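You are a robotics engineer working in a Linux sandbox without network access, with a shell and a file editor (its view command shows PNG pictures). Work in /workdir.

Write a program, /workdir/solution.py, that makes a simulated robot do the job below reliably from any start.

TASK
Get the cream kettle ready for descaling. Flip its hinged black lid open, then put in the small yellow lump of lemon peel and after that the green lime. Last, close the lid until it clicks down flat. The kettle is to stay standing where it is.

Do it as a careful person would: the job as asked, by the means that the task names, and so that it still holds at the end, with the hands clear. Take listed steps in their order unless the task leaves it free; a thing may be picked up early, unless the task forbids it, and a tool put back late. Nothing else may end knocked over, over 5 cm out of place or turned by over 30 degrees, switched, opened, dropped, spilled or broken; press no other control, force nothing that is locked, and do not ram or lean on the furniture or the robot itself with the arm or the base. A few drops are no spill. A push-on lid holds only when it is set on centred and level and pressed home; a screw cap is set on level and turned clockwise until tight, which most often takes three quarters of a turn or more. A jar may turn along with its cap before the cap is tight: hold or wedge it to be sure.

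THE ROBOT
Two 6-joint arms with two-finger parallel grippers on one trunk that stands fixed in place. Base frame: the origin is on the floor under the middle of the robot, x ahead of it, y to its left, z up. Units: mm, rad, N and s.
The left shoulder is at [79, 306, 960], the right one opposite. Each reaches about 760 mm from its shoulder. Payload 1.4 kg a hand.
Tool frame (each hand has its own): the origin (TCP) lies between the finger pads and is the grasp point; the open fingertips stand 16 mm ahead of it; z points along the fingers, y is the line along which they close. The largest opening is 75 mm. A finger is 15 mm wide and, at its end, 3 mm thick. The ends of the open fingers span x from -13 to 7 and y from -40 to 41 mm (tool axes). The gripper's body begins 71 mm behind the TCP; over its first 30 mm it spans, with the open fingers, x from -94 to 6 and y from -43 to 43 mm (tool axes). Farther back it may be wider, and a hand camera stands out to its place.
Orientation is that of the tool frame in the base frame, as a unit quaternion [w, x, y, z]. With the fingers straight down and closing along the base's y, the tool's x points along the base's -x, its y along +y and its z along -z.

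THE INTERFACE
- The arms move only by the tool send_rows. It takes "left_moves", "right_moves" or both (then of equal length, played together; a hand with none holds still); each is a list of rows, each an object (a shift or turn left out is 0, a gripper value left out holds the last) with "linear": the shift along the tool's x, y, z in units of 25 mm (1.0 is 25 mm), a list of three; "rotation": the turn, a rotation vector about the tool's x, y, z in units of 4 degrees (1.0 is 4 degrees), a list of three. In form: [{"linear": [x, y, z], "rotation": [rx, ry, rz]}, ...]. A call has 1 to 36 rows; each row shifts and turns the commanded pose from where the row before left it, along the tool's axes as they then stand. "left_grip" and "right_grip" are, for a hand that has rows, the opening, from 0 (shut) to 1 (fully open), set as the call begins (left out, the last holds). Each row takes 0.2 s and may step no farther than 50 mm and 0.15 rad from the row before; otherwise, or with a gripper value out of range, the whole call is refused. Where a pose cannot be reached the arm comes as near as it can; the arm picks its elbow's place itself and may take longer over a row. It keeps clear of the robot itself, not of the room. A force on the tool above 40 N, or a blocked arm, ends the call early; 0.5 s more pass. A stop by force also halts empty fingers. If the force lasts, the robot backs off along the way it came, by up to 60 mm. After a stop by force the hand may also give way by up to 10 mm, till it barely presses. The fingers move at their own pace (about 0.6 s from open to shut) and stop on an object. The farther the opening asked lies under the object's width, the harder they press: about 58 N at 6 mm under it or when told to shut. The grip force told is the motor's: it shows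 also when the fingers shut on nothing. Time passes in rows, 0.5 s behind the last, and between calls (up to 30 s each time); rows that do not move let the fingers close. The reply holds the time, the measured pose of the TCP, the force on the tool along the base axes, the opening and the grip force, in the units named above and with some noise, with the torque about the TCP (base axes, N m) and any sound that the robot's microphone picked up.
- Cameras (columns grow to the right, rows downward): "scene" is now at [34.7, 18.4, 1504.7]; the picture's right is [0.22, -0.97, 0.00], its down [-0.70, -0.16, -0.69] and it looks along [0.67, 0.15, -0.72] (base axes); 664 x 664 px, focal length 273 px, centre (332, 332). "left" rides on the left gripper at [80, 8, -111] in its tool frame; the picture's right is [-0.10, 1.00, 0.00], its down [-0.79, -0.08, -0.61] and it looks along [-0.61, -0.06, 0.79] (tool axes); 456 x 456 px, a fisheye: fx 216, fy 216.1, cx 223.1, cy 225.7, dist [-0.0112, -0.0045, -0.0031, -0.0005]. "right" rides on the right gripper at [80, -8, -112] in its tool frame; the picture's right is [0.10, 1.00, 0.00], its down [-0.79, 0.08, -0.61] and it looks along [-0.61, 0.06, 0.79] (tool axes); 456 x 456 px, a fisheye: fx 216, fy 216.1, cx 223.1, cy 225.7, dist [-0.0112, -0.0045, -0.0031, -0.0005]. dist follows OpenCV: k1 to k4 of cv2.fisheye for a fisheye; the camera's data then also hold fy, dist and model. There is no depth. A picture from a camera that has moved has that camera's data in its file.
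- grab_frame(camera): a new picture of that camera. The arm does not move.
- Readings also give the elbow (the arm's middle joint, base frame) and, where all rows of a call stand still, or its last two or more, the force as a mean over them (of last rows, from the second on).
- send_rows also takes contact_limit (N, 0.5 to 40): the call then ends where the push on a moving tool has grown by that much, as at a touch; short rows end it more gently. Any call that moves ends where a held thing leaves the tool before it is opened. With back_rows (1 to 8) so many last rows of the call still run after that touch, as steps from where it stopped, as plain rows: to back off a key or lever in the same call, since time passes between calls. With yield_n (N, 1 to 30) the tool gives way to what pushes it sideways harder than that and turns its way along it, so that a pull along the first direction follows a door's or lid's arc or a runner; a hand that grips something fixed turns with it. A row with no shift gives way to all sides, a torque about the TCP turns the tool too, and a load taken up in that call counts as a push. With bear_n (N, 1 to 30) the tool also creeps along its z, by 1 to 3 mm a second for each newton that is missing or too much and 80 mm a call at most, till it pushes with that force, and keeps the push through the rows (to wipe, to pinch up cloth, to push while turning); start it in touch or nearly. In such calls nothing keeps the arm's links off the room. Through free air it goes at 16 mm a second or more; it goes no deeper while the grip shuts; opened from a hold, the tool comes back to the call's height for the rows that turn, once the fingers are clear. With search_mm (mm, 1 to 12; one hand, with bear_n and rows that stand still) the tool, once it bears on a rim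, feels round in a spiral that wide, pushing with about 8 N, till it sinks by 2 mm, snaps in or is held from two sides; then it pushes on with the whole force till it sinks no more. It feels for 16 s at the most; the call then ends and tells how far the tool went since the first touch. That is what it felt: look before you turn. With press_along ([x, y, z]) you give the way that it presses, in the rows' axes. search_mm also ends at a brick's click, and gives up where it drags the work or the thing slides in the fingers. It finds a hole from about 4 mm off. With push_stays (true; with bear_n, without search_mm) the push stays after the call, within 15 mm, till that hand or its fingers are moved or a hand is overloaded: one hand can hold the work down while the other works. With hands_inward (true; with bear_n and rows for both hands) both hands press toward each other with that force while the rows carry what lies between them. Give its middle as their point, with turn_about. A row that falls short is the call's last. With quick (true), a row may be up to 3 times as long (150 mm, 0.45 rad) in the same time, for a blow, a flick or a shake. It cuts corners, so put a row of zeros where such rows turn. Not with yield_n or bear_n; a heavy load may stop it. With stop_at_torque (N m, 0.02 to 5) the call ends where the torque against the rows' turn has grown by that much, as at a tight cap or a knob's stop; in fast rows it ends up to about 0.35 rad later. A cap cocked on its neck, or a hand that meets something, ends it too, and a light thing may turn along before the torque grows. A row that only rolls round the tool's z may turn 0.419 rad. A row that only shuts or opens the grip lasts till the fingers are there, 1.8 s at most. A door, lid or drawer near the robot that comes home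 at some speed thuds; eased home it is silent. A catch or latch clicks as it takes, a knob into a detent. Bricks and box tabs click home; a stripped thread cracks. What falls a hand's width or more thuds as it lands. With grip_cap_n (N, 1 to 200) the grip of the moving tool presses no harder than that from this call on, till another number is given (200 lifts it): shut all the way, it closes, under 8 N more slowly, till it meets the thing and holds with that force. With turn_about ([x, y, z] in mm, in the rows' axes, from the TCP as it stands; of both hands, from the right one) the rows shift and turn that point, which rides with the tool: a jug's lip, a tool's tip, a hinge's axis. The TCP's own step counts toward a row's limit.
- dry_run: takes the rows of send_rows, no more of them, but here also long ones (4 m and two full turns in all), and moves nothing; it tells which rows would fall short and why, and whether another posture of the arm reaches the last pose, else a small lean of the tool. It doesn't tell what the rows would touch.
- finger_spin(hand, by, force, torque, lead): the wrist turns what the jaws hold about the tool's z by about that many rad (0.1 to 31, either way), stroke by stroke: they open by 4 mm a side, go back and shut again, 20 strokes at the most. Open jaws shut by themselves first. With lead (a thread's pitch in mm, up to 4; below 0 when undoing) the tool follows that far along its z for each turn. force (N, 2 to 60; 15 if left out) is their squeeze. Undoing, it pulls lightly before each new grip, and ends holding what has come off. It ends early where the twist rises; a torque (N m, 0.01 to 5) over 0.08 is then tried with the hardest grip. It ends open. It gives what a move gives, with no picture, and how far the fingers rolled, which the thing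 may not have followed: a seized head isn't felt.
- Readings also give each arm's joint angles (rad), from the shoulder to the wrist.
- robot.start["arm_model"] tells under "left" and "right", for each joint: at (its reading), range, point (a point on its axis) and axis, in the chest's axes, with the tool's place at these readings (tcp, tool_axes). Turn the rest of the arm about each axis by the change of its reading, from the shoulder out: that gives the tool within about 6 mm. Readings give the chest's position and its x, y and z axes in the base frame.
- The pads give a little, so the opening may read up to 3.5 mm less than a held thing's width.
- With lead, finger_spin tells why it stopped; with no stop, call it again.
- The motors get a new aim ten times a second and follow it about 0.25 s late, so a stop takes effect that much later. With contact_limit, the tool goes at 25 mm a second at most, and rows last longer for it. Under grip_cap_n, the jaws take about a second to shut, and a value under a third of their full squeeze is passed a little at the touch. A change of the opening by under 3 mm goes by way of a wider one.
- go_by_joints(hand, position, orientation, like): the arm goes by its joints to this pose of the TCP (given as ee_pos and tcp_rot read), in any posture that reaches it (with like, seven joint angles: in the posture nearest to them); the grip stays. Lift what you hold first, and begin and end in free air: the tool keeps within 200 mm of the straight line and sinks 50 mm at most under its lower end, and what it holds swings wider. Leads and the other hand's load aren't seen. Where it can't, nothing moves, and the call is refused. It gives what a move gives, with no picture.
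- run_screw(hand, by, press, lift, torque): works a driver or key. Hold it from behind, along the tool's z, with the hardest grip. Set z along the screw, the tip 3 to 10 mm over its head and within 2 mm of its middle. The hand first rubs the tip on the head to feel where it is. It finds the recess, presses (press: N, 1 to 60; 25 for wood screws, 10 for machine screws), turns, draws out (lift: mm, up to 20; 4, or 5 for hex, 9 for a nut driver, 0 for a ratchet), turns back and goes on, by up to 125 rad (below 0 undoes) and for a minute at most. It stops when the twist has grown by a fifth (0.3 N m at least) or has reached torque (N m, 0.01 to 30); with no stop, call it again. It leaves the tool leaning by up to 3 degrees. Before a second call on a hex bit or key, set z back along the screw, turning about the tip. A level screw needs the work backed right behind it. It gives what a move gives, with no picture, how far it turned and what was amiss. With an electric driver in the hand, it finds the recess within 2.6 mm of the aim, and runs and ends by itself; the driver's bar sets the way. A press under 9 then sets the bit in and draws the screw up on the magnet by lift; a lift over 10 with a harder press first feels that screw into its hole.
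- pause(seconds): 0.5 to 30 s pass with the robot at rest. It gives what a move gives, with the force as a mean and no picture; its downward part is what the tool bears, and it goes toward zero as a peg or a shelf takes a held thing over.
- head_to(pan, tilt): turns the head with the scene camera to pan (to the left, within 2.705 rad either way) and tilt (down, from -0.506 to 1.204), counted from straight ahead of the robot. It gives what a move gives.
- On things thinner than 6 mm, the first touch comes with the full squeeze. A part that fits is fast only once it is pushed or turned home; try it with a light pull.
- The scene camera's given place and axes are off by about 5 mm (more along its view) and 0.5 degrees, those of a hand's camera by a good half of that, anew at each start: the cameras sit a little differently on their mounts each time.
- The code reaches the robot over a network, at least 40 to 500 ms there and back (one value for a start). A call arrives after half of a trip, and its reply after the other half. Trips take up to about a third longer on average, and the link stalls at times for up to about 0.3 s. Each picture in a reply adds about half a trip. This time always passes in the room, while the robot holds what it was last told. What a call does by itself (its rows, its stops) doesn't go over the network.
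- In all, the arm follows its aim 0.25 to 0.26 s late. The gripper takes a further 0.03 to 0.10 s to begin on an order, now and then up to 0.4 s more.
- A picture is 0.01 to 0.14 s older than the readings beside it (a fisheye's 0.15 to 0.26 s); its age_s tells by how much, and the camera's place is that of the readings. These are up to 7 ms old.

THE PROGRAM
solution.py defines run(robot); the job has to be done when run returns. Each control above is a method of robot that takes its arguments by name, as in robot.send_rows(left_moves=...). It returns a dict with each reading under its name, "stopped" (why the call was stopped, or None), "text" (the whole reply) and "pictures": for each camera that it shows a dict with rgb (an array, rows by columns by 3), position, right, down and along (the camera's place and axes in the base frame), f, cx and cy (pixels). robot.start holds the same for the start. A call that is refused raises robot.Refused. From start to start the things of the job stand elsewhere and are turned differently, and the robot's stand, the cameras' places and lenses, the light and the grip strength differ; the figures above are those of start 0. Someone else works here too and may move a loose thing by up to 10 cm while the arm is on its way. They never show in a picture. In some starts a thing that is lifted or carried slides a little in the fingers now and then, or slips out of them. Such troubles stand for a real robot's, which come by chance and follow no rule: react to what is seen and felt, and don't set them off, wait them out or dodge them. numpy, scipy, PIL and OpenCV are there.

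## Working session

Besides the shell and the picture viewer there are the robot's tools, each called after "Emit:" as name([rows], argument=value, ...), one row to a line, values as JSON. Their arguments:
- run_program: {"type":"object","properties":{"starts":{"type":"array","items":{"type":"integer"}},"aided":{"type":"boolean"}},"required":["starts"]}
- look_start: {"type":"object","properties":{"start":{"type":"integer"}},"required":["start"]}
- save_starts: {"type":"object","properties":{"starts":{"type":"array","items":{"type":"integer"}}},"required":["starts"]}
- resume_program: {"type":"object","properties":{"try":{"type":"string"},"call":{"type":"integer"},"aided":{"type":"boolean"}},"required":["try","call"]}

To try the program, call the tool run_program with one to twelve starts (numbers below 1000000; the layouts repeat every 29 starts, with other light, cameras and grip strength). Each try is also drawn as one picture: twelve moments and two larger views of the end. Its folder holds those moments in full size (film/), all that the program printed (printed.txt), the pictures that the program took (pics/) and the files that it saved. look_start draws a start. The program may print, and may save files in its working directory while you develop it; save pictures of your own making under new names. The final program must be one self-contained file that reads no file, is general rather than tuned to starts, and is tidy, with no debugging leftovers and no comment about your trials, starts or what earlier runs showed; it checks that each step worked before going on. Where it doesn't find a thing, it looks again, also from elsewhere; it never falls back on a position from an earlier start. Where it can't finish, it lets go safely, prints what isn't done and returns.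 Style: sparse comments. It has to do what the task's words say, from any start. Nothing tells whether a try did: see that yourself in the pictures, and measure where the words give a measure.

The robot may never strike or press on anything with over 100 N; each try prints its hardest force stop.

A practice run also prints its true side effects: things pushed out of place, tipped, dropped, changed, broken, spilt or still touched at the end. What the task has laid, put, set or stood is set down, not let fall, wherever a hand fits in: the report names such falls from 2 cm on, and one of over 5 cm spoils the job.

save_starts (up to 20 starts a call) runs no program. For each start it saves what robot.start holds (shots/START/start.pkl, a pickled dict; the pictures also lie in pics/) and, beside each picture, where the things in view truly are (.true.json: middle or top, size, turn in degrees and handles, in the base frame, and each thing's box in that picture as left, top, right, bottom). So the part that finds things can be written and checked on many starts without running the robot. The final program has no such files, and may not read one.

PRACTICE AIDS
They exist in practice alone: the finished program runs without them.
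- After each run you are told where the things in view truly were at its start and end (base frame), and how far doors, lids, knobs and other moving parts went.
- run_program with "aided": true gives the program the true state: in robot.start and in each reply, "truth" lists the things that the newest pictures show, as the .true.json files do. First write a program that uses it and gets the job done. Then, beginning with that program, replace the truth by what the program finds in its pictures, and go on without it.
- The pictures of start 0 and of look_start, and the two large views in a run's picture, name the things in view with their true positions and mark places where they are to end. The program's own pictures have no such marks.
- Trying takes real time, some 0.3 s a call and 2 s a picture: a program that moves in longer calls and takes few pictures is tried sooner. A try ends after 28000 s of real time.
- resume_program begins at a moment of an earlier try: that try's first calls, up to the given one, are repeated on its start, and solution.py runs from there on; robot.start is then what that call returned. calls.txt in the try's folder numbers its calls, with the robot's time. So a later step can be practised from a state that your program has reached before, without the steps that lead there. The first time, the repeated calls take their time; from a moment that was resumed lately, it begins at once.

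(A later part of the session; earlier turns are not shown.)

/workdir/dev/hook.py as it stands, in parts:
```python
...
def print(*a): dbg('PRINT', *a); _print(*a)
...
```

```bash
cd /workdir; cat dev/hook.py; cat dev/t_offs2.py; cat dev/ed.py; cat dev/lg.py; cat dev/t_plan.py; ls runs; ls dev
```

```text
# ---- dev only
import pickle, time, traceback
np.set_printoptions(precision=1, suppress=True, linewidth=200)
_S = dict(truth={}, n=0, t=0, fits=[], calls=0)
def _f(x):
    if isinstance(x, (float, np.floating)): return f"{x:.2f}"
    if isinstance(x, dict): return "{" + " ".join(f"{k}={_f(v)}" for k, v in x.items()) + "}"
    if isinstance(x, (list, tuple)): return "(" + " ".join(map(_f, x)) + ")"
    if isinstance(x, np.ndarray) and x.shape == (3, 3): return _ang(x)
    if isinstance(x, Plan): return _f(vars(x))
    return str(x)
def _ang(R):
    h = np.arctan2(R[1, 2], R[0, 2]); p = -np.arcsin(R[2, 2]); L = aim(h, p).T @ R
    return "hpr" + str(np.round(np.degrees([h, p, np.arctan2(L[1, 0], L[0, 0])])).astype(int).tolist())
_print = print
def dbg(*a):
    with open('log.txt', 'a') as f: _print(f"[{_S['calls']} {_S['t']:.0f}s]", *map(_f, a), file=f)
def print(*a): dbg('PRINT', *a); _print(*a)
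def dbg_plan(p): dbg("plan", p)
def _truth():
    T = _S['truth']; o = ''
    if 'kettle' in T:
        k = T['kettle']; y = k['yaw'] * DEG
        o += f" TRUE foot {np.array(k['centre']) - [31 * np.cos(y), 31 * np.sin(y), 98]} yaw {k['yaw']:.0f}"
    if 'kettle lid' in T: o += f" lid {T['kettle lid']['now']}"
    return o
def dbg_fit(tag, fit):
    dbg(tag, f"q {fit.quality:.2f} shift {fit.x[:3]} turn {fit.x[3:6] / DEG} lid {fit.lid / DEG:.1f}" + _truth())
    if hasattr(fit, 'debug'):
        points, part, pixels, normals, miss, w = fit.debug
        im = cv2.resize(fit.picture.rgb[:, :, ::-1].astype(np.uint8), None, fx=2, fy=2)
        im[cv2.resize(fit.picture.usable, None, fx=2, fy=2) == 0, 0] = 120
        for p, m, ww in zip(pixels, miss, w):
            cv2.circle(im, tuple(int(v) for v in np.round(2 * p + .5)), 1, (0, 255, 0) if abs(m) < 1.3 and ww > .3 else (0, 0, 255), -1)
        if fit.picture.dist is None:
            c = (2 * pixels.mean(0)).astype(int); im = im[max(c[1] - 250, 0):c[1] + 250, max(c[0] - 250, 0):c[0] + 250]
        else: im = im[::-1, ::-1]
        cv2.imwrite(f"fit_{_S['calls']:03d}.jpg", im)
    _S['fits'].append(dict(call=_S['calls'], tag=tag, kettle=(fit.kettle.foot, fit.kettle.yaw, fit.kettle.lid), pivot=fit.pivot, x=fit.x, spread=fit.spread,
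                           data=_S['pic'], usable=np.packbits(fit.picture.usable), truth=dict(_S['truth']), quality=fit.quality))
def dbg_room(r):
    dbg("room", r.kettle.foot, f"yaw {r.kettle.yaw / DEG:.1f}", {n: (t.centre, _S['truth'].get(n, {}).get('centre')) for n, t in r.things.items()})
def dbg_joints(arm, reply):
    _S.setdefault('joints', []).append((_S['calls'], arm.side, inverse(arm.side, *arm.command)[0], inverse(arm.side, *arm.reading)[0], np.array(reply[arm.side + '_joint angles']), arm.command, arm.reading, np.array(reply[arm.side + '_force'])))
def dbg_look(arm, tag):
    if LOOKS: arm.robot.grab_frame(camera=arm.side); dbg(tag, _truth())
class _Spy:
    def __init__(s, r): s.r = r; s.start = r.start; s.Refused = r.Refused
    def __getattr__(s, name):
        def call(**k):
            o = getattr(s.r, name)(**k); _S['calls'] += 1; _S['t'] = o.get('time', _S['t'])
            if o.get('pictures'):
                _S['pic'] = list(o['pictures'].values())[0]
                for t in o.get('truth') or []: _S['truth'][t['name']] = t
            odd = [key for key in o if 'reach' in key]
            if name == 'send_rows':
                side = 'left' if 'left_moves' in k else 'right'
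                if VERBOSE or o['stopped'] or odd or o.get('heard') or side + '_grip' in k:
                    dbg('  ', side, len(k[side + '_moves']), 'rows', np.array(o[side + '_ee_pos']), 'F', np.array(o[side + '_force']), 'w', o[side + '_grip_width'], o.get('heard') or '', o['stopped'] or '', odd or '')
            return o
        return call
_run = run
def run(robot):
    t0 = time.process_time()
    try: _run(_Spy(robot))
    except Exception: print(traceback.format_exc())
    finally:
        pickle.dump(_S['fits'], open('fits.pkl', 'wb')); pickle.dump(_S.get('joints'), open('joints.pkl', 'wb')); print('cpu', round(time.process_time() - t0), 'calls', _S['calls'], 'time', _S['t'])
src=open('/workdir/dev/t_offs.py').read();exec(src[:src.index('from scipy.optimize')])
from scipy.optimize import minimize
def grav(side,q):
    # gravity torque of the hand about each joint, by a mass near the gripper body
    def h(q):
        p,A,L=forward(side,q);return (p+apply(A,[-40,0,-100]))[...,2]
    return -(h(q+1e-5*np.eye(6))-h(q))/1e-5
def design(r):
    Jm=jac(r[1],r[2]);A=forward(r[1],r[2])[1];g=grav(r[1],r[2])
    return np.hstack([Jm,np.vstack([np.eye(3),np.zeros((3,3))]),np.vstack([A,np.zeros((3,3))]),(Jm[:,3:]*np.tanh(g[3:]/8)),Jm[:,1:4]*g[1:4]/300])
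X={id(r):design(r) for r in D}
idx=[0,1,2,3,4,5,6,6,6,7,7,7,8,8,8,9,9,9]
def nll(v):
    s=np.exp(v);t=0
    for g in G.values():
        Jm=np.vstack([X[id(r)] for r in g]);e=np.concatenate([r[3] for r in g]);n=len(g)
        Q=np.array([r[2] for r in g]);near=np.exp(-np.sum((Q[:,None]-Q)**2,-1)/0.3)
        C=Jm@np.diag(s[idx]**2)@Jm.T+np.kron(near,np.diag([s[10]**2]*3+[s[11]**2]*3))+np.kron(np.eye(n),np.diag([s[12]**2]*3+[s[13]**2]*3))
        t+=e@np.linalg.solve(C,e)+np.linalg.slogdet(C)[1]
    return t/2
r=minimize(nll,np.log([.01,.01,.01,.03,.03,.03,3,3,.01,.01,2,.01,1,.005]),method='L-BFGS-B');s=np.exp(r.x)
np.set_printoptions(precision=2)
print('joints',s[:6]/DEG,'base shift',s[6],'tool shift',s[7],'backlash',s[8]/DEG,'sag',s[9]/DEG,'pose',s[10],s[11]/DEG,'noise',s[12],s[13]/DEG)
A=np.vstack([X[id(r)]*np.array([1,1,1,200,200,200])[:,None] for r in D]);b=np.concatenate([r[3]*[1,1,1,200,200,200] for r in D])
m=np.linalg.solve(A.T@A/100+np.diag(s[idx]**-2.),A.T@b/100);print('common part',m[:6]/DEG,m[6:12],m[12:]/DEG)
E={k:[] for k in('const','full','wrist','hubturn')}
for g in G.values():
    for a in g:
        for b in g:
            if a[4]<b[4] and np.abs(a[2]-b[2]).max()>0.6:
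                Ja,Jb=X[id(a)],X[id(b)];S=np.diag(s[idx]**2);N=np.diag([5.**2]*3+[.008**2]*3)
                E['const'].append(b[3]-a[3]);E['full'].append(b[3]-a[3]-(Jb-Ja)@S@Ja.T@np.linalg.solve(Ja@S@Ja.T+N,a[3]))
                W=Ja[3:,3:6];dq=np.linalg.solve(W.T@W+0.05*np.eye(3),W.T@a[3][3:]);E['wrist'].append(b[3]-a[3]-(Jb-Ja)[:,3:6]@dq)
for n,e in E.items():
    if e: e=np.array(e);print(n,len(e),np.sqrt((e**2).mean(0))*[1,1,1,57,57,57],'p95',np.percentile(norm(e[:,:3]),95).round(1))
def sub(f,a,b,n=1):
    f='/workdir/'+f;s=open(f).read();assert s.count(a)>=1,(f,a);open(f,'w').write(s.replace(a,b) if n==0 else s.replace(a,b,n))
import sys,re
# lg.py run [pattern]: log with the truth shown only when it changes
pat=sys.argv[2] if len(sys.argv)>2 else '.'
last=None
for l in open(f'/workdir/runs/{sys.argv[1]}/log.txt'):
    l=l.rstrip();m=re.search(r' TRUE foot (.*yaw \S+)( lid \S+)?',l);ch=False
    if m:
        ch=m.group(1)!=last;last=m.group(1)
        l=l[:m.start()]+(' TRUE '+m.group(1) if ch else '')+(' T'+m.group(2).strip() if m.group(2) else '')
    if ' mount ' in l or ' room ' in l and 'room' not in pat: continue
    if ch or re.search(pat,l): print(re.sub(r'\s+',' ',l)[:200])
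exec(open('/workdir/dev/lib.py').read())
from multiprocessing import Pool
def room_of(i):
    T={t['name']:t for t in json.load(open(f'/workdir/shots/{i}/pics/000_scene.true.json'))['things']}
    k=T['kettle'];y=k['yaw']*DEG
    r=Room();r.kettle=Kettle(np.array(k['centre'])-[31*np.cos(y),31*np.sin(y),98],y)
    r.things={n:Thing(n,[*t['centre'][:2],COUNTER+WAIST[n]],t['yaw']*DEG) for n,t in T.items() if n in SIZES}
    r.arms={sd:Plan(side=sd,parked=True,error=np.zeros(6)) for sd in SIDES};r.used_places=[t.centre for t in r.things.values()]
    r.posts=find_posts(Picture(load_pic(f'/workdir/shots/{i}/pics/000_scene.png')))
    return r
def ang(R): 
    M=R;h=np.arctan2(M[1,2],M[0,2]);p=-np.arcsin(M[2,2]);L=aim(h,p).T@R
    return ','.join(map(str,np.round(np.degrees([h,p,np.arctan2(L[1,0],L[0,0])])).astype(int).tolist()))
def xy(p):return f'{p[0]:.0f},{p[1]:.0f}'
def one(i):
    r=room_of(i);t0=time.time();s=f'{i} K {xy(r.kettle.foot)} y{r.kettle.yaw/DEG:.0f} '
    a=cheapest(plan_knob(r,sd,LID_OPEN) for sd in SIDES)
    s+=f'knob {a.cost:.1f} '+(f'{a.side[0]} {np.round(np.array(a.hold[:3])/DEG).astype(int)}' if a.cost<99 else '')
    if a.cost>1.5:
        b=cheapest(plan_two_hands(r,sd) for sd in SIDES)
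        s+=f' two {b.cost:.1f} '+(f'{b.lift.side[0]} {np.round(np.array(b.lift.hold)/DEG).astype(int)} {ang(b.axes)}' if b.cost<99 else '')
    r.kettle.lid=LID_OPEN
    if a.cost>1.5:
        b=cheapest(plan_hook(r,sd) for sd in SIDES);s+=f' hook {b.cost:.1f} '+(f'{b.side[0]} {np.array(b.hook)/DEG}' if b.cost<99 else '')
    for n,sd in((PEEL,'left'),(LIME,'right')):
        b=plan_pick(r,sd,n);s+=f' | {xy(r.things[n].centre)} {b.cost:.1f} '+(f'{ang(b.axes)} {b.opening:.0f}' if b.cost<99 else '')
        b=plan_drop(r,sd,SIZES[n],HOLDS[n][0]);s+=f' drop {b.cost:.1f} '+(f'{ang(b.axes)} h{b.place[2]-RIM:.0f}' if b.cost<99 else '')
    return s+f' {time.time()-t0:.0f}s'
if __name__=='__main__':
    print('\n'.join(Pool(2).map(one,list(map(int,sys.argv[1:])) or range(29))))
003_start0
004_start0
005_start0
006_start6
007_start15
008_start0
009_start0
014_start0
015_start1
015_start13
015_start16
015_start20
015_start3
016_start13
017_start0
018_start0
019_start1
019_start2
019_start3
019_start4
019_start7
019_start9
020_start2
021_start0
021_start2
022_start2
022_start3
022_start4
022_start7
023_start4
024_start10
024_start13
024_start15
024_start22
024_start23
024_start25
024_start27
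024_start5
024_start8
025_start27
026_start18
026_start27
027_start27
028_start101
028_start103
028_start104
028_start106
028_start107
028_start108
028_start27
028_start5
028_start8
028_start93
028_start98
base.py
bundle.py
crops.py
e1.py
e10.py
e2.py
e3.py
e4.py
e5.py
e6.py
e7.py
e8.py
e9.py
ed.py
finger.pkl
hook.py
kin.py
lg.py
lib.py
m0.png
m1.png
m2.png
m5.pkl
mont.py
mounts.pkl
mv.py
o1.py
o2.py
plan0.py
poses.pkl
sc.py
shape.pkl
shape.py
sm.py
summ.py
t1.py
t_col.py
t_dist.py
t_drop.py
t_err.py
t_false.py
t_fruit.py
t_fruit2.py
t_hook.py
t_mount.py
t_mount2.py
t_mount3.py
t_offs.py
t_offs2.py
t_one.py
t_plan.py
t_push.py
t_scene.py
t_scene2.py
t_tab.py
t_things.py
t_two.py
t_v2.py
t_v3.py
t_v4.py
t_views.py
truecam.pkl
v.png
view.py
x_collect.py
x_gbj.py
x_hook.py
x_joint.py
x_osc.py
x_park.py
x_peel.py
x_swing.py
z.png
zoom.py
```

```bash
cd /workdir; python3 dev/lg.py 028_start101 | head -90
```

```text
[4 7s] survey q 0.90 shift [ 4.3 0.3 -4.7] turn [ 0.2 -0.2 -0.3] lid -0.3 TRUE [432.8 81.9 914. ] yaw -86 Tlid -0.0
[4 7s] open {cost=0.11 side=right hold=(1.83 0.35 0.35 1.43)} {cost=inf}
[5 16s] right 28 rows [ 385.7 85.2 1182.4] F [-1.4 -3.1 -1.6] w 52.00
[6 16s] sight right q 0.77 shift [-18.3 -2.6 16.3] turn [ 6.7 -0.7 -1.8] lid 0.0 Tlid -0.0
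[7 17s] settle [ 1. 0.3 -0.8]
[8 17s] sight right q 0.79 shift [-17.7 -6.4 16.2] turn [ 6.6 -0.8 -1.5] lid 0.0 Tlid -0.0
[9 19s] settle [ 1.3 1.1 -2.2]
[10 20s] settle [-0.3 -0.2 -0.1]
[11 23s] right 2 rows [ 422.3 98.5 1155.2] F [-1.1 -0.3 0.5] w 23.10
[12 29s] swing 81.00 [ 5. -3.5 -6. ]
[13 30s] right 2 rows [ 428. 13.4 1210.8] F [-0.7 1.2 2. ] w 52.00 click
[16 38s] survey q 0.89 shift [ 4.7 0.3 -4.5] turn [ 0.2 -0.2 0.6] lid -0.5 TRUE [433.8 79.8 914. ] yaw -84 Tlid -0.0
[16 38s] PRINT Trouble: the lid didn't stay open
[17 38s] survey q 0.90 shift [ 3. -2. -2.2] turn [ 0.2 -0.1 -1. ] lid 0.1 Tlid -0.0
[17 38s] open {cost=0.12 side=right hold=(1.83 0.35 0.35 1.43)} {cost=inf}
[18 46s] right 28 rows [ 369. 75.1 1201.4] F [-0.3 -1.7 0.7] w 52.00
[19 46s] sight right q 0.75 shift [-19.8 -3.8 16.2] turn [ 6.4 -0.5 -1.6] lid 0.0 Tlid -0.0
[20 48s] settle [1.9 1.1 1.6]
[21 48s] sight right q 0.80 shift [-18.4 -6.5 16.5] turn [ 6.5 -0.8 -1.5] lid 0.0 Tlid -0.0
[22 49s] settle [ 1.4 -0.5 0.5]
[23 50s] settle [-1.1 -2.5 -0.9]
[24 51s] settle [-0.4 1.3 4.6]
[25 52s] settle [ 0.1 0.6 -0.1]
[26 55s] right 2 rows [ 420.9 95.8 1160.3] F [ 0.8 1.2 -0.2] w 23.10
[27 62s] swing 81.00 [ 6.2 -0.6 -5.9]
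[28 63s] right 2 rows [ 427.4 4.6 1213.2] F [-0.3 1.2 2.2] w 51.90 click
[31 70s] survey q 0.91 shift [ 2.4 -0.8 -2.1] turn [ 0.1 -0.1 -0.3] lid 0.1 TRUE [434.8 78.8 914. ] yaw -84 Tlid -0.0
[31 70s] PRINT Trouble: the lid didn't stay open
[32 70s] survey q 0.90 shift [ 5.1 -0. -4.7] turn [ 0.1 -0.2 -1.1] lid -0.4 Tlid -0.0
[32 70s] open {cost=0.11 side=right hold=(1.83 0.35 0.35 1.43)} {cost=inf}
[33 78s] right 28 rows [ 368.4 73.5 1196.3] F [-1.6 -6.3 -5.6] w 51.90
[34 78s] sight right q 0.78 shift [-19.4 -3.7 16.5] turn [ 6.4 -0.7 -1.6] lid 0.0 Tlid -0.0
[35 79s] settle [ 0.4 2.1 -0.4]
[36 79s] sight right q 0.79 shift [-17.2 -6.7 16.9] turn [ 6.4 -0.9 -1.5] lid 0.0 Tlid -0.0
[37 81s] settle [ 1.1 2.4 -1.2]
[38 82s] settle [ 0.4 -1.1 1.1]
[39 83s] settle [-1.7 -0.5 -0.9]
[40 84s] settle [ 1.3 -0.2 2.8]
[41 87s] right 2 rows [ 419.6 95.6 1153.8] F [ 0. -1.7 0.2] w 23.20
[42 93s] swing 81.00 [ 2.4 -0.3 -4.5]
[43 94s] right 2 rows [ 426.9 12.2 1212.5] F [-1.7 -1.5 1.5] w 52.00 click
[46 102s] survey q 0.91 shift [ 3. -0.3 -2.3] turn [ 0.1 -0.1 -0.5] lid 0.1 TRUE [436.2 76.6 914. ] yaw -81 Tlid -0.0
[46 102s] PRINT Trouble: the lid didn't stay open
[47 102s] survey q 0.91 shift [ 2. -0. -2.3] turn [ 0.1 -0.1 1. ] lid 0.0 Tlid -0.0
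[47 102s] open {cost=0.11 side=right hold=(1.83 0.35 0.35 1.43)} {cost=inf}
[48 109s] right 28 rows [ 374. 69.4 1196.9] F [-1. -2.6 -2.2] w 52.00
[49 109s] sight right q 0.77 shift [-20.3 -4.2 16.8] turn [ 6.2 -0.6 -1.5] lid 0.0 Tlid -0.0
[50 111s] settle [1.5 0.3 0.9]
[51 111s] sight right q 0.79 shift [-19.2 -6.8 17. ] turn [ 6.5 -1. -1.5] lid 0.0 Tlid -0.0
[52 113s] settle [ 1.4 -0.2 0. ]
[53 116s] right 2 rows [ 421.5 91.7 1157.7] F [0.2 1.9 3.2] w 23.10
[54 122s] swing 81.00 [ 8.1 -2.5 -5. ]
[55 123s] right 2 rows [ 429.7 6.2 1211.9] F [-1. -0.3 0.2] w 51.80 click
[58 131s] survey q 0.90 shift [ 5.1 -0.3 -4.6] turn [ 0.1 -0.2 -0.5] lid -0.4 Tlid -0.0
[58 131s] PRINT Trouble: the lid didn't stay open
[59 131s] survey q 0.91 shift [ 2.9 0. -2.1] turn [ 0.1 -0.2 1.1] lid 0.1 Tlid -0.0
[59 131s] open {cost=0.11 side=right hold=(1.83 0.35 0.35 1.43)} {cost=inf}
[60 138s] right 27 rows [ 369.3 66.9 1204.1] F [-1.1 -2. -1.1] w 51.80
[61 138s] sight right q 0.76 shift [-19.9 -4.2 16.8] turn [ 6.1 -0.3 -1.6] lid 0.0 Tlid -0.0
[62 140s] settle [ 3.9 0.5 -0.6]
[63 140s] sight right q 0.79 shift [-19. -6.5 17.4] turn [ 6.4 -1. -1.6] lid 0.0 Tlid -0.0
[64 142s] settle [3.7 1.6 0.4]
[65 143s] settle [-0.5 -1.3 -0.8]
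[66 144s] settle [-0.9 0.2 -0.7]
[67 147s] right 2 rows [ 423.4 91.3 1160.9] F [0.2 0.6 1. ] w 23.10
[68 153s] swing 81.00 [ 4.3 -4.4 -5.1]
[69 154s] right 2 rows [ 439.8 3.5 1210.6] F [-1.7 -1.1 2.3] w 51.60 click
[72 162s] survey q 0.90 shift [ 4.8 0.9 -4.7] turn [ 0.1 -0.2 1. ] lid -0.5 TRUE [438. 71.2 914. ] yaw -77 Tlid -0.0
[72 162s] PRINT Trouble: the lid didn't stay open
[73 162s] survey q 0.91 shift [ 2.9 -0. -2. ] turn [ 0.1 -0.1 1. ] lid -0.0 Tlid -0.0
[73 162s] open {cost=0.11 side=right hold=(1.83 0.44 0.44 1.43)} {cost=inf}
[74 169s] right 26 rows [ 376.4 60.1 1205.5] F [-0.2 -1.6 -1.6] w 51.60
[75 169s] sight right q 0.77 shift [-18.3 -2.9 16.8] turn [ 5.5 -0.2 -1.6] lid 0.0 Tlid -0.0
[76 171s] settle [ 1.9 0.9 -0.2]
[77 171s] sight right q 0.71 shift [-18.1 -5.3 16.9] turn [ 6.1 -1.1 -1.7] lid 0.0 Tlid -0.0
[78 172s] settle [2.3 0.3 0.4]
[79 174s] settle [-0.7 -0.5 -2.6]
[80 174s] settle [0.9 1.2 1.4]
[81 175s] settle [-0. 0.2 -1.1]
[82 178s] right 2 rows [ 425.2 88. 1160.8] F [-1.2 -1. -0.4] w 23.10
[83 185s] swing 81.00 [ 5. -4.8 -3.9]
[84 186s] right 2 rows [ 446.1 0.9 1211.4] F [-1. -0.7 2. ] w 51.50 click
[87 193s] survey q 0.90 shift [ 5.3 -0.5 -4.4] turn [ 0.2 -0.2 -0.8] lid -0.6 TRUE [440.9 66.6 914. ] yaw -73 Tlid -0.0
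[87 193s] PRINT Trouble: the lid didn't stay open
[88 193s] survey q 0.91 shift [ 2.9 -0. -1.9] turn [ 0.2 -0.1 1. ] lid -0.0 Tlid -0.0
[88 193s] open {cost=0.07 side=right hold=(1.83 0.44 0.44 1.43)} {cost=inf}
[89 200s] right 26 rows [ 380.1 54.8 1204.1] F [-1.8 -3.8 -2.9] w 51.50
[90 200s] sight right q 0.78 shift [-18.5 -2.8 17.2] turn [ 5.3 -0.2 -1.6] lid 0.0 Tlid -0.0
[91 202s] settle [ 2.6 0.4 -1.8]
[92 202s] sight right q 0.77 shift [-17.8 -5.7 17. ] turn [ 5.7 -0.7 -1.6] lid 0.0 Tlid -0.0
```

```bash
cd /workdir; grep -l "out of reach" runs/*/log.txt; grep -h "out of reach" runs/*/log.txt | cut -c1-260 | tail -12; python3 dev/lg.py 028_start107 'swing|reach|rows|PRINT|settle' | tail -32; ls runs/028_start107 | head -30
```

```text
runs/019_start3/log.txt
runs/028_start107/log.txt
[95 212s]    right 2 rows [ 419.5  -53.7 1138.3] F [-1.2 -2.7 -2.7] w 52.30   (right hand out of reach, approached as far as the arm can)
[77 164s]    right 2 rows [ 508.6  -36.7 1118.2] F [-0.2  0.6  0.4] w 52.10   (right hand out of reach, approached as far as the arm can)
[17 36s] right 2 rows [ 472.7 38.8 1175.1] F [ 0.3 -3.1 -0.8] w 51.90
[20 45s] survey q 0.90 shift [1.4 1.4 1.3] turn [ 0.1 0.1 -0.7] lid 81.9 TRUE [491.1 -13.1 914. ] yaw 115 Tlid 82.0
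[21 55s] left 13 rows [ 452.2 260.3 1010.1] F [-3.6 0.7 -2.1] w 51.80
[23 56s] settle [-0.2 0.2 -2.9]
[25 58s] settle [-0.5 0.3 -1.1]
[28 63s] left 2 rows [480. 248.4 939.6] F [-1.2 -0.1 2.4] w 29.80
[33 77s] settle [ 0.3 -1.4 0.4]
[36 80s] settle [-0.2 -0. -1.3]
[37 81s] left 2 rows [ 471.9 -23. 1271.3] F [-1.7 1.6 -1. ] w 41.00 thud
[42 102s] right 17 rows [ 636.2 -324.9 981. ] F [-6.4 0.1 -0.5] w 75.00
[44 103s] settle [ 0.5 0.4 -3.9]
[45 104s] settle [-0.3 0.5 0.5]
[47 106s] settle [1.8 0.6 2.5]
[48 107s] settle [-1.8 0.2 0.4]
[49 108s] settle [0.2 0.3 0.8]
[52 112s] right 2 rows [ 668.1 -301.6 921.3] F [-7.4 -0.3 0. ] w 50.70
[57 122s] settle [1.5 1.7 5.1]
[58 123s] settle [-0.9 -0.9 -0.4]
[61 127s] settle [-0.6 -0.2 -2.9]
[62 128s] right 2 rows [ 510.6 -21.3 1124.6] F [-0.8 0.8 1. ] w 61.40 thud
[67 145s] right 33 rows [ 409.2 54.2 1200.2] F [-0.5 -0.1 1.3] w 52.50
[69 148s] settle [-0.2 -0.1 -1.8]
[71 150s] settle [ 1.1 -0.7 -2.5]
[72 150s] settle [ 0.1 -0. -1.5]
[73 152s] settle [-0.8 0.4 3.8]
[74 152s] settle [-0.7 -0.2 1.2]
[75 155s] right 2 rows [ 475.8 38. 1183.6] F [ 1. 1.3 -0.4] w 22.90
[76 162s] right 30 rows [ 509.1 -37.8 1118.4] F [3.7 3.6 2. ] w 22.90 click
[76 162s] swing 0.00 [ 3.9 -6.5 13.2]
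[77 164s] right 2 rows [ 508.6 -36.7 1118.2] F [-0.2 0.6 0.4] w 52.10 (right hand out of reach, approached as far as the arm can)
[82 172s] PRINT Done: the lemon peel and the lime are in the kettle, and its lid is shut.
[82 172s] PRINT cpu 27 calls 82 time 172.00
calls.txt
film
film.png
fit_006.jpg
fit_008.jpg
fit_010.jpg
fit_020.jpg
fit_032.jpg
fit_034.jpg
fit_041.jpg
fit_056.jpg
fit_059.jpg
fit_066.jpg
fit_068.jpg
fit_070.jpg
fit_079.jpg
fit_082.jpg
fits.pkl
joints.pkl
log.txt
pics
printed.txt
solution.py
```

```bash
cd /workdir; cat > dev/j.py <<'E'
import pickle,sys,numpy as np
np.set_printoptions(precision=3,suppress=True,linewidth=200)
J=pickle.load(open(f'/workdir/runs/{sys.argv[1]}/joints.pkl','rb'))
for c,side,qc,qr,ja,cmd,rd,F in J:
    if int(sys.argv[2])<=c<=int(sys.argv[3]): print(c,side,'read',qr,'read-cmd',qr-qc,'dp',(rd[0]-cmd[0]).round(1))
E
python3 dev/j.py 028_start107 5 20; python3 dev/j.py 028_start107 66 82; python3 dev/lg.py 028_start107 'swing|open|close|sight r'
```

```text
5 right read [-0.7   -0.097  1.604  1.098  0.001 -0.004] read-cmd [ 0.002  0.009  0.009  0.005 -0.004 -0.009] dp [-1.6  0.7 -6.1]
7 right read [ 0.464 -0.131  1.709  0.26   0.213 -0.06 ] read-cmd [-0.005 -0.002 -0.012  0.01   0.003  0.002] dp [ 0.  -2.   4.2]
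9 right read [ 0.468  0.063  1.635  0.228  0.192 -0.072] read-cmd [ 0.002 -0.009  0.016  0.006  0.002  0.007] dp [-4.1 -0.5 -4.4]
11 right read [ 0.473  0.135  1.595  0.195  0.195 -0.071] read-cmd [ 0.    -0.007  0.002  0.024 -0.002 -0.005] dp [-3.6 -2.1 -2.6]
12 right read [ 0.47   0.136  1.596  0.167  0.196 -0.063] read-cmd [ 0.004 -0.008 -0.01   0.013  0.003 -0.001] dp [-2.8  1.3  5.9]
13 right read [ 0.47   0.136  1.61   0.168  0.194 -0.076] read-cmd [ 0.001 -0.009 -0.    -0.013  0.007  0.004] dp [-0.8  1.6  7.4]
14 right read [ 0.474  0.138  1.598  0.188  0.19  -0.068] read-cmd [ 0.003 -0.008  0.01  -0.004  0.003 -0.006] dp [-2.4  0.7  0.1]
15 right read [ 0.473  0.139  1.59   0.191  0.197 -0.06 ] read-cmd [ 0.001 -0.007  0.002 -0.     0.01   0.002] dp [-2.5  1.5  2.4]
16 right read [ 0.952  0.42   1.095  0.511 -0.741 -1.174] read-cmd [-0.012 -0.02  -0.014 -0.014 -0.003 -0.005] dp [ 2.6 -7.6 17.6]
17 right read [ 0.956  0.434  1.094  0.534 -0.738 -1.17 ] read-cmd [-0.007 -0.006 -0.016  0.008 -0.001 -0.001] dp [ 1.5 -4.4  7.9]
18 right read [ 1.09   0.36   1.108  0.678 -0.855 -1.071] read-cmd [-0.004  0.006  0.018 -0.01   0.009 -0.007] dp [ 2.5  2.  -8.4]
19 right read [-0.695 -0.101  1.596  1.104 -0.     0.002] read-cmd [ 0.007 -0.006 -0.01  -0.003 -0.005 -0.004] dp [2.1 0.1 5.3]
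67 right read [ 1.095  0.361  1.08   0.664 -0.821 -1.093] read-cmd [-0.007 -0.012 -0.005  0.001  0.011  0.   ] dp [ 1.1 -3.3  6. ]
69 right read [ 0.995  0.389  1.092  0.575 -0.758 -1.221] read-cmd [ 0.001 -0.003 -0.018  0.017 -0.001  0.006] dp [-1.6 -1.5  5.6]
71 right read [ 0.952  0.426  1.078  0.534 -0.724 -1.246] read-cmd [ 0.004 -0.008 -0.     0.012  0.     0.005] dp [-3.  -0.8  2.1]
72 right read [ 0.952  0.429  1.08   0.527 -0.734 -1.246] read-cmd [ 0.005 -0.007 -0.015  0.009  0.003  0.002] dp [-3.   0.9  7.4]
73 right read [ 0.948  0.432  1.085  0.537 -0.724 -1.244] read-cmd [ 0.003 -0.    -0.013  0.01  -0.002  0.004] dp [-1.3  0.3  3.8]
74 right read [ 0.95   0.431  1.085  0.525 -0.732 -1.247] read-cmd [-0.001  0.011 -0.008  0.014  0.004  0.006] dp [ 1.2  1.1 -4.6]
75 right read [ 0.951  0.43   1.088  0.522 -0.732 -1.248] read-cmd [-0.001  0.009 -0.005  0.011  0.003  0.004] dp [ 0.9  1.3 -4.6]
76 right read [ 0.47   0.173  1.522  0.265  0.211 -0.099] read-cmd [ 0.012  0.022 -0.006  0.03   0.012  0.004] dp [ -4.    7.5 -14.6]
77 right read [ 0.473  0.176  1.517  0.271  0.209 -0.102] read-cmd [ 0.016  0.025 -0.011  0.037  0.009  0.001] dp [ -4.5   8.6 -14.8]
78 right read [ 0.404  0.014  1.497  0.47   0.274 -0.131] read-cmd [-0.025  0.029 -0.079  0.055  0.022 -0.007] dp [ 6.8 -6.2 11.7]
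80 right read [-0.709 -0.045  1.491  1.162  0.007 -0.005] read-cmd [-0.007  0.049 -0.114  0.055  0.011 -0.011] dp [ 6.9 -7.2 17.2]
[6 10s] survey q 0.90 shift [-1.6 -2. 3.6] turn [-0. 0.1 0.5] lid 3.9 TRUE [490.6 -13.3 914. ] yaw 114 Tlid -0.0
[6 10s] open {cost=0.22 side=right hold=(4.97 0.26 0.26 1.43)} {cost=inf}
[8 18s] sight right q 0.73 shift [ 14.7 -6.3 -21.4] turn [-3. 3.5 -0.5] lid -0.0 Tlid -0.0
[10 20s] sight right q 0.79 shift [ 15.6 -7.1 -21.2] turn [-2.7 3.3 -0.2] lid -0.0 Tlid -0.0
[16 34s] swing 81.00 [ -3.7 6.7 -14. ]
[20 45s] survey q 0.90 shift [1.4 1.4 1.3] turn [ 0.1 0.1 -0.7] lid 81.9 TRUE [491.1 -13.1 914. ] yaw 115 Tlid 82.0
[20 45s] plan {cost=0.00 side=left p=[480.5 256. 933.3] axes=hpr[-6, 62, 0] hover=[ 452.5 259. 1008.3] opening=52.00}
[30 66s] plan {cost=3.27 side=left place=[ -4. 0. 333.] axes=hpr[-6, 0, 0] opening=40.80}
[41 91s] plan {cost=0.80 side=right p=[ 664.1 -313.4 938.3] axes=hpr[9, 42, -8] hover=[ 620. -320.2 1000.4] opening=75.00}
[54 114s] plan {cost=1.39 side=right place=[ -4. 0. 222.] axes=hpr[63, 8, 0] opening=61.70}
[56 120s] sight right q 0.80 shift [ 15.1 -0.2 -19.2] turn [-1. 3.9 0.1] lid 80.9 Tlid 81.9
[59 123s] sight right q 0.73 shift [ 17.1 0.7 -19. ] turn [-1.2 3.7 0.4] lid 80.9 Tlid 81.9
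[66 137s] close {cost=0.28 side=right hold=(4.97 0.26 0.26 1.43)} {cost=inf}
[68 145s] sight right q 0.79 shift [ 20.4 -12.9 -6.4] turn [-4.8 2.3 0.2] lid 81.6 Tlid 81.9
[70 148s] sight right q 0.78 shift [ 20.8 -13.7 -8.2] turn [-4.3 2.6 -0.2] lid 82.1 Tlid 81.9
[76 162s] swing 0.00 [ 3.9 -6.5 13.2]
```

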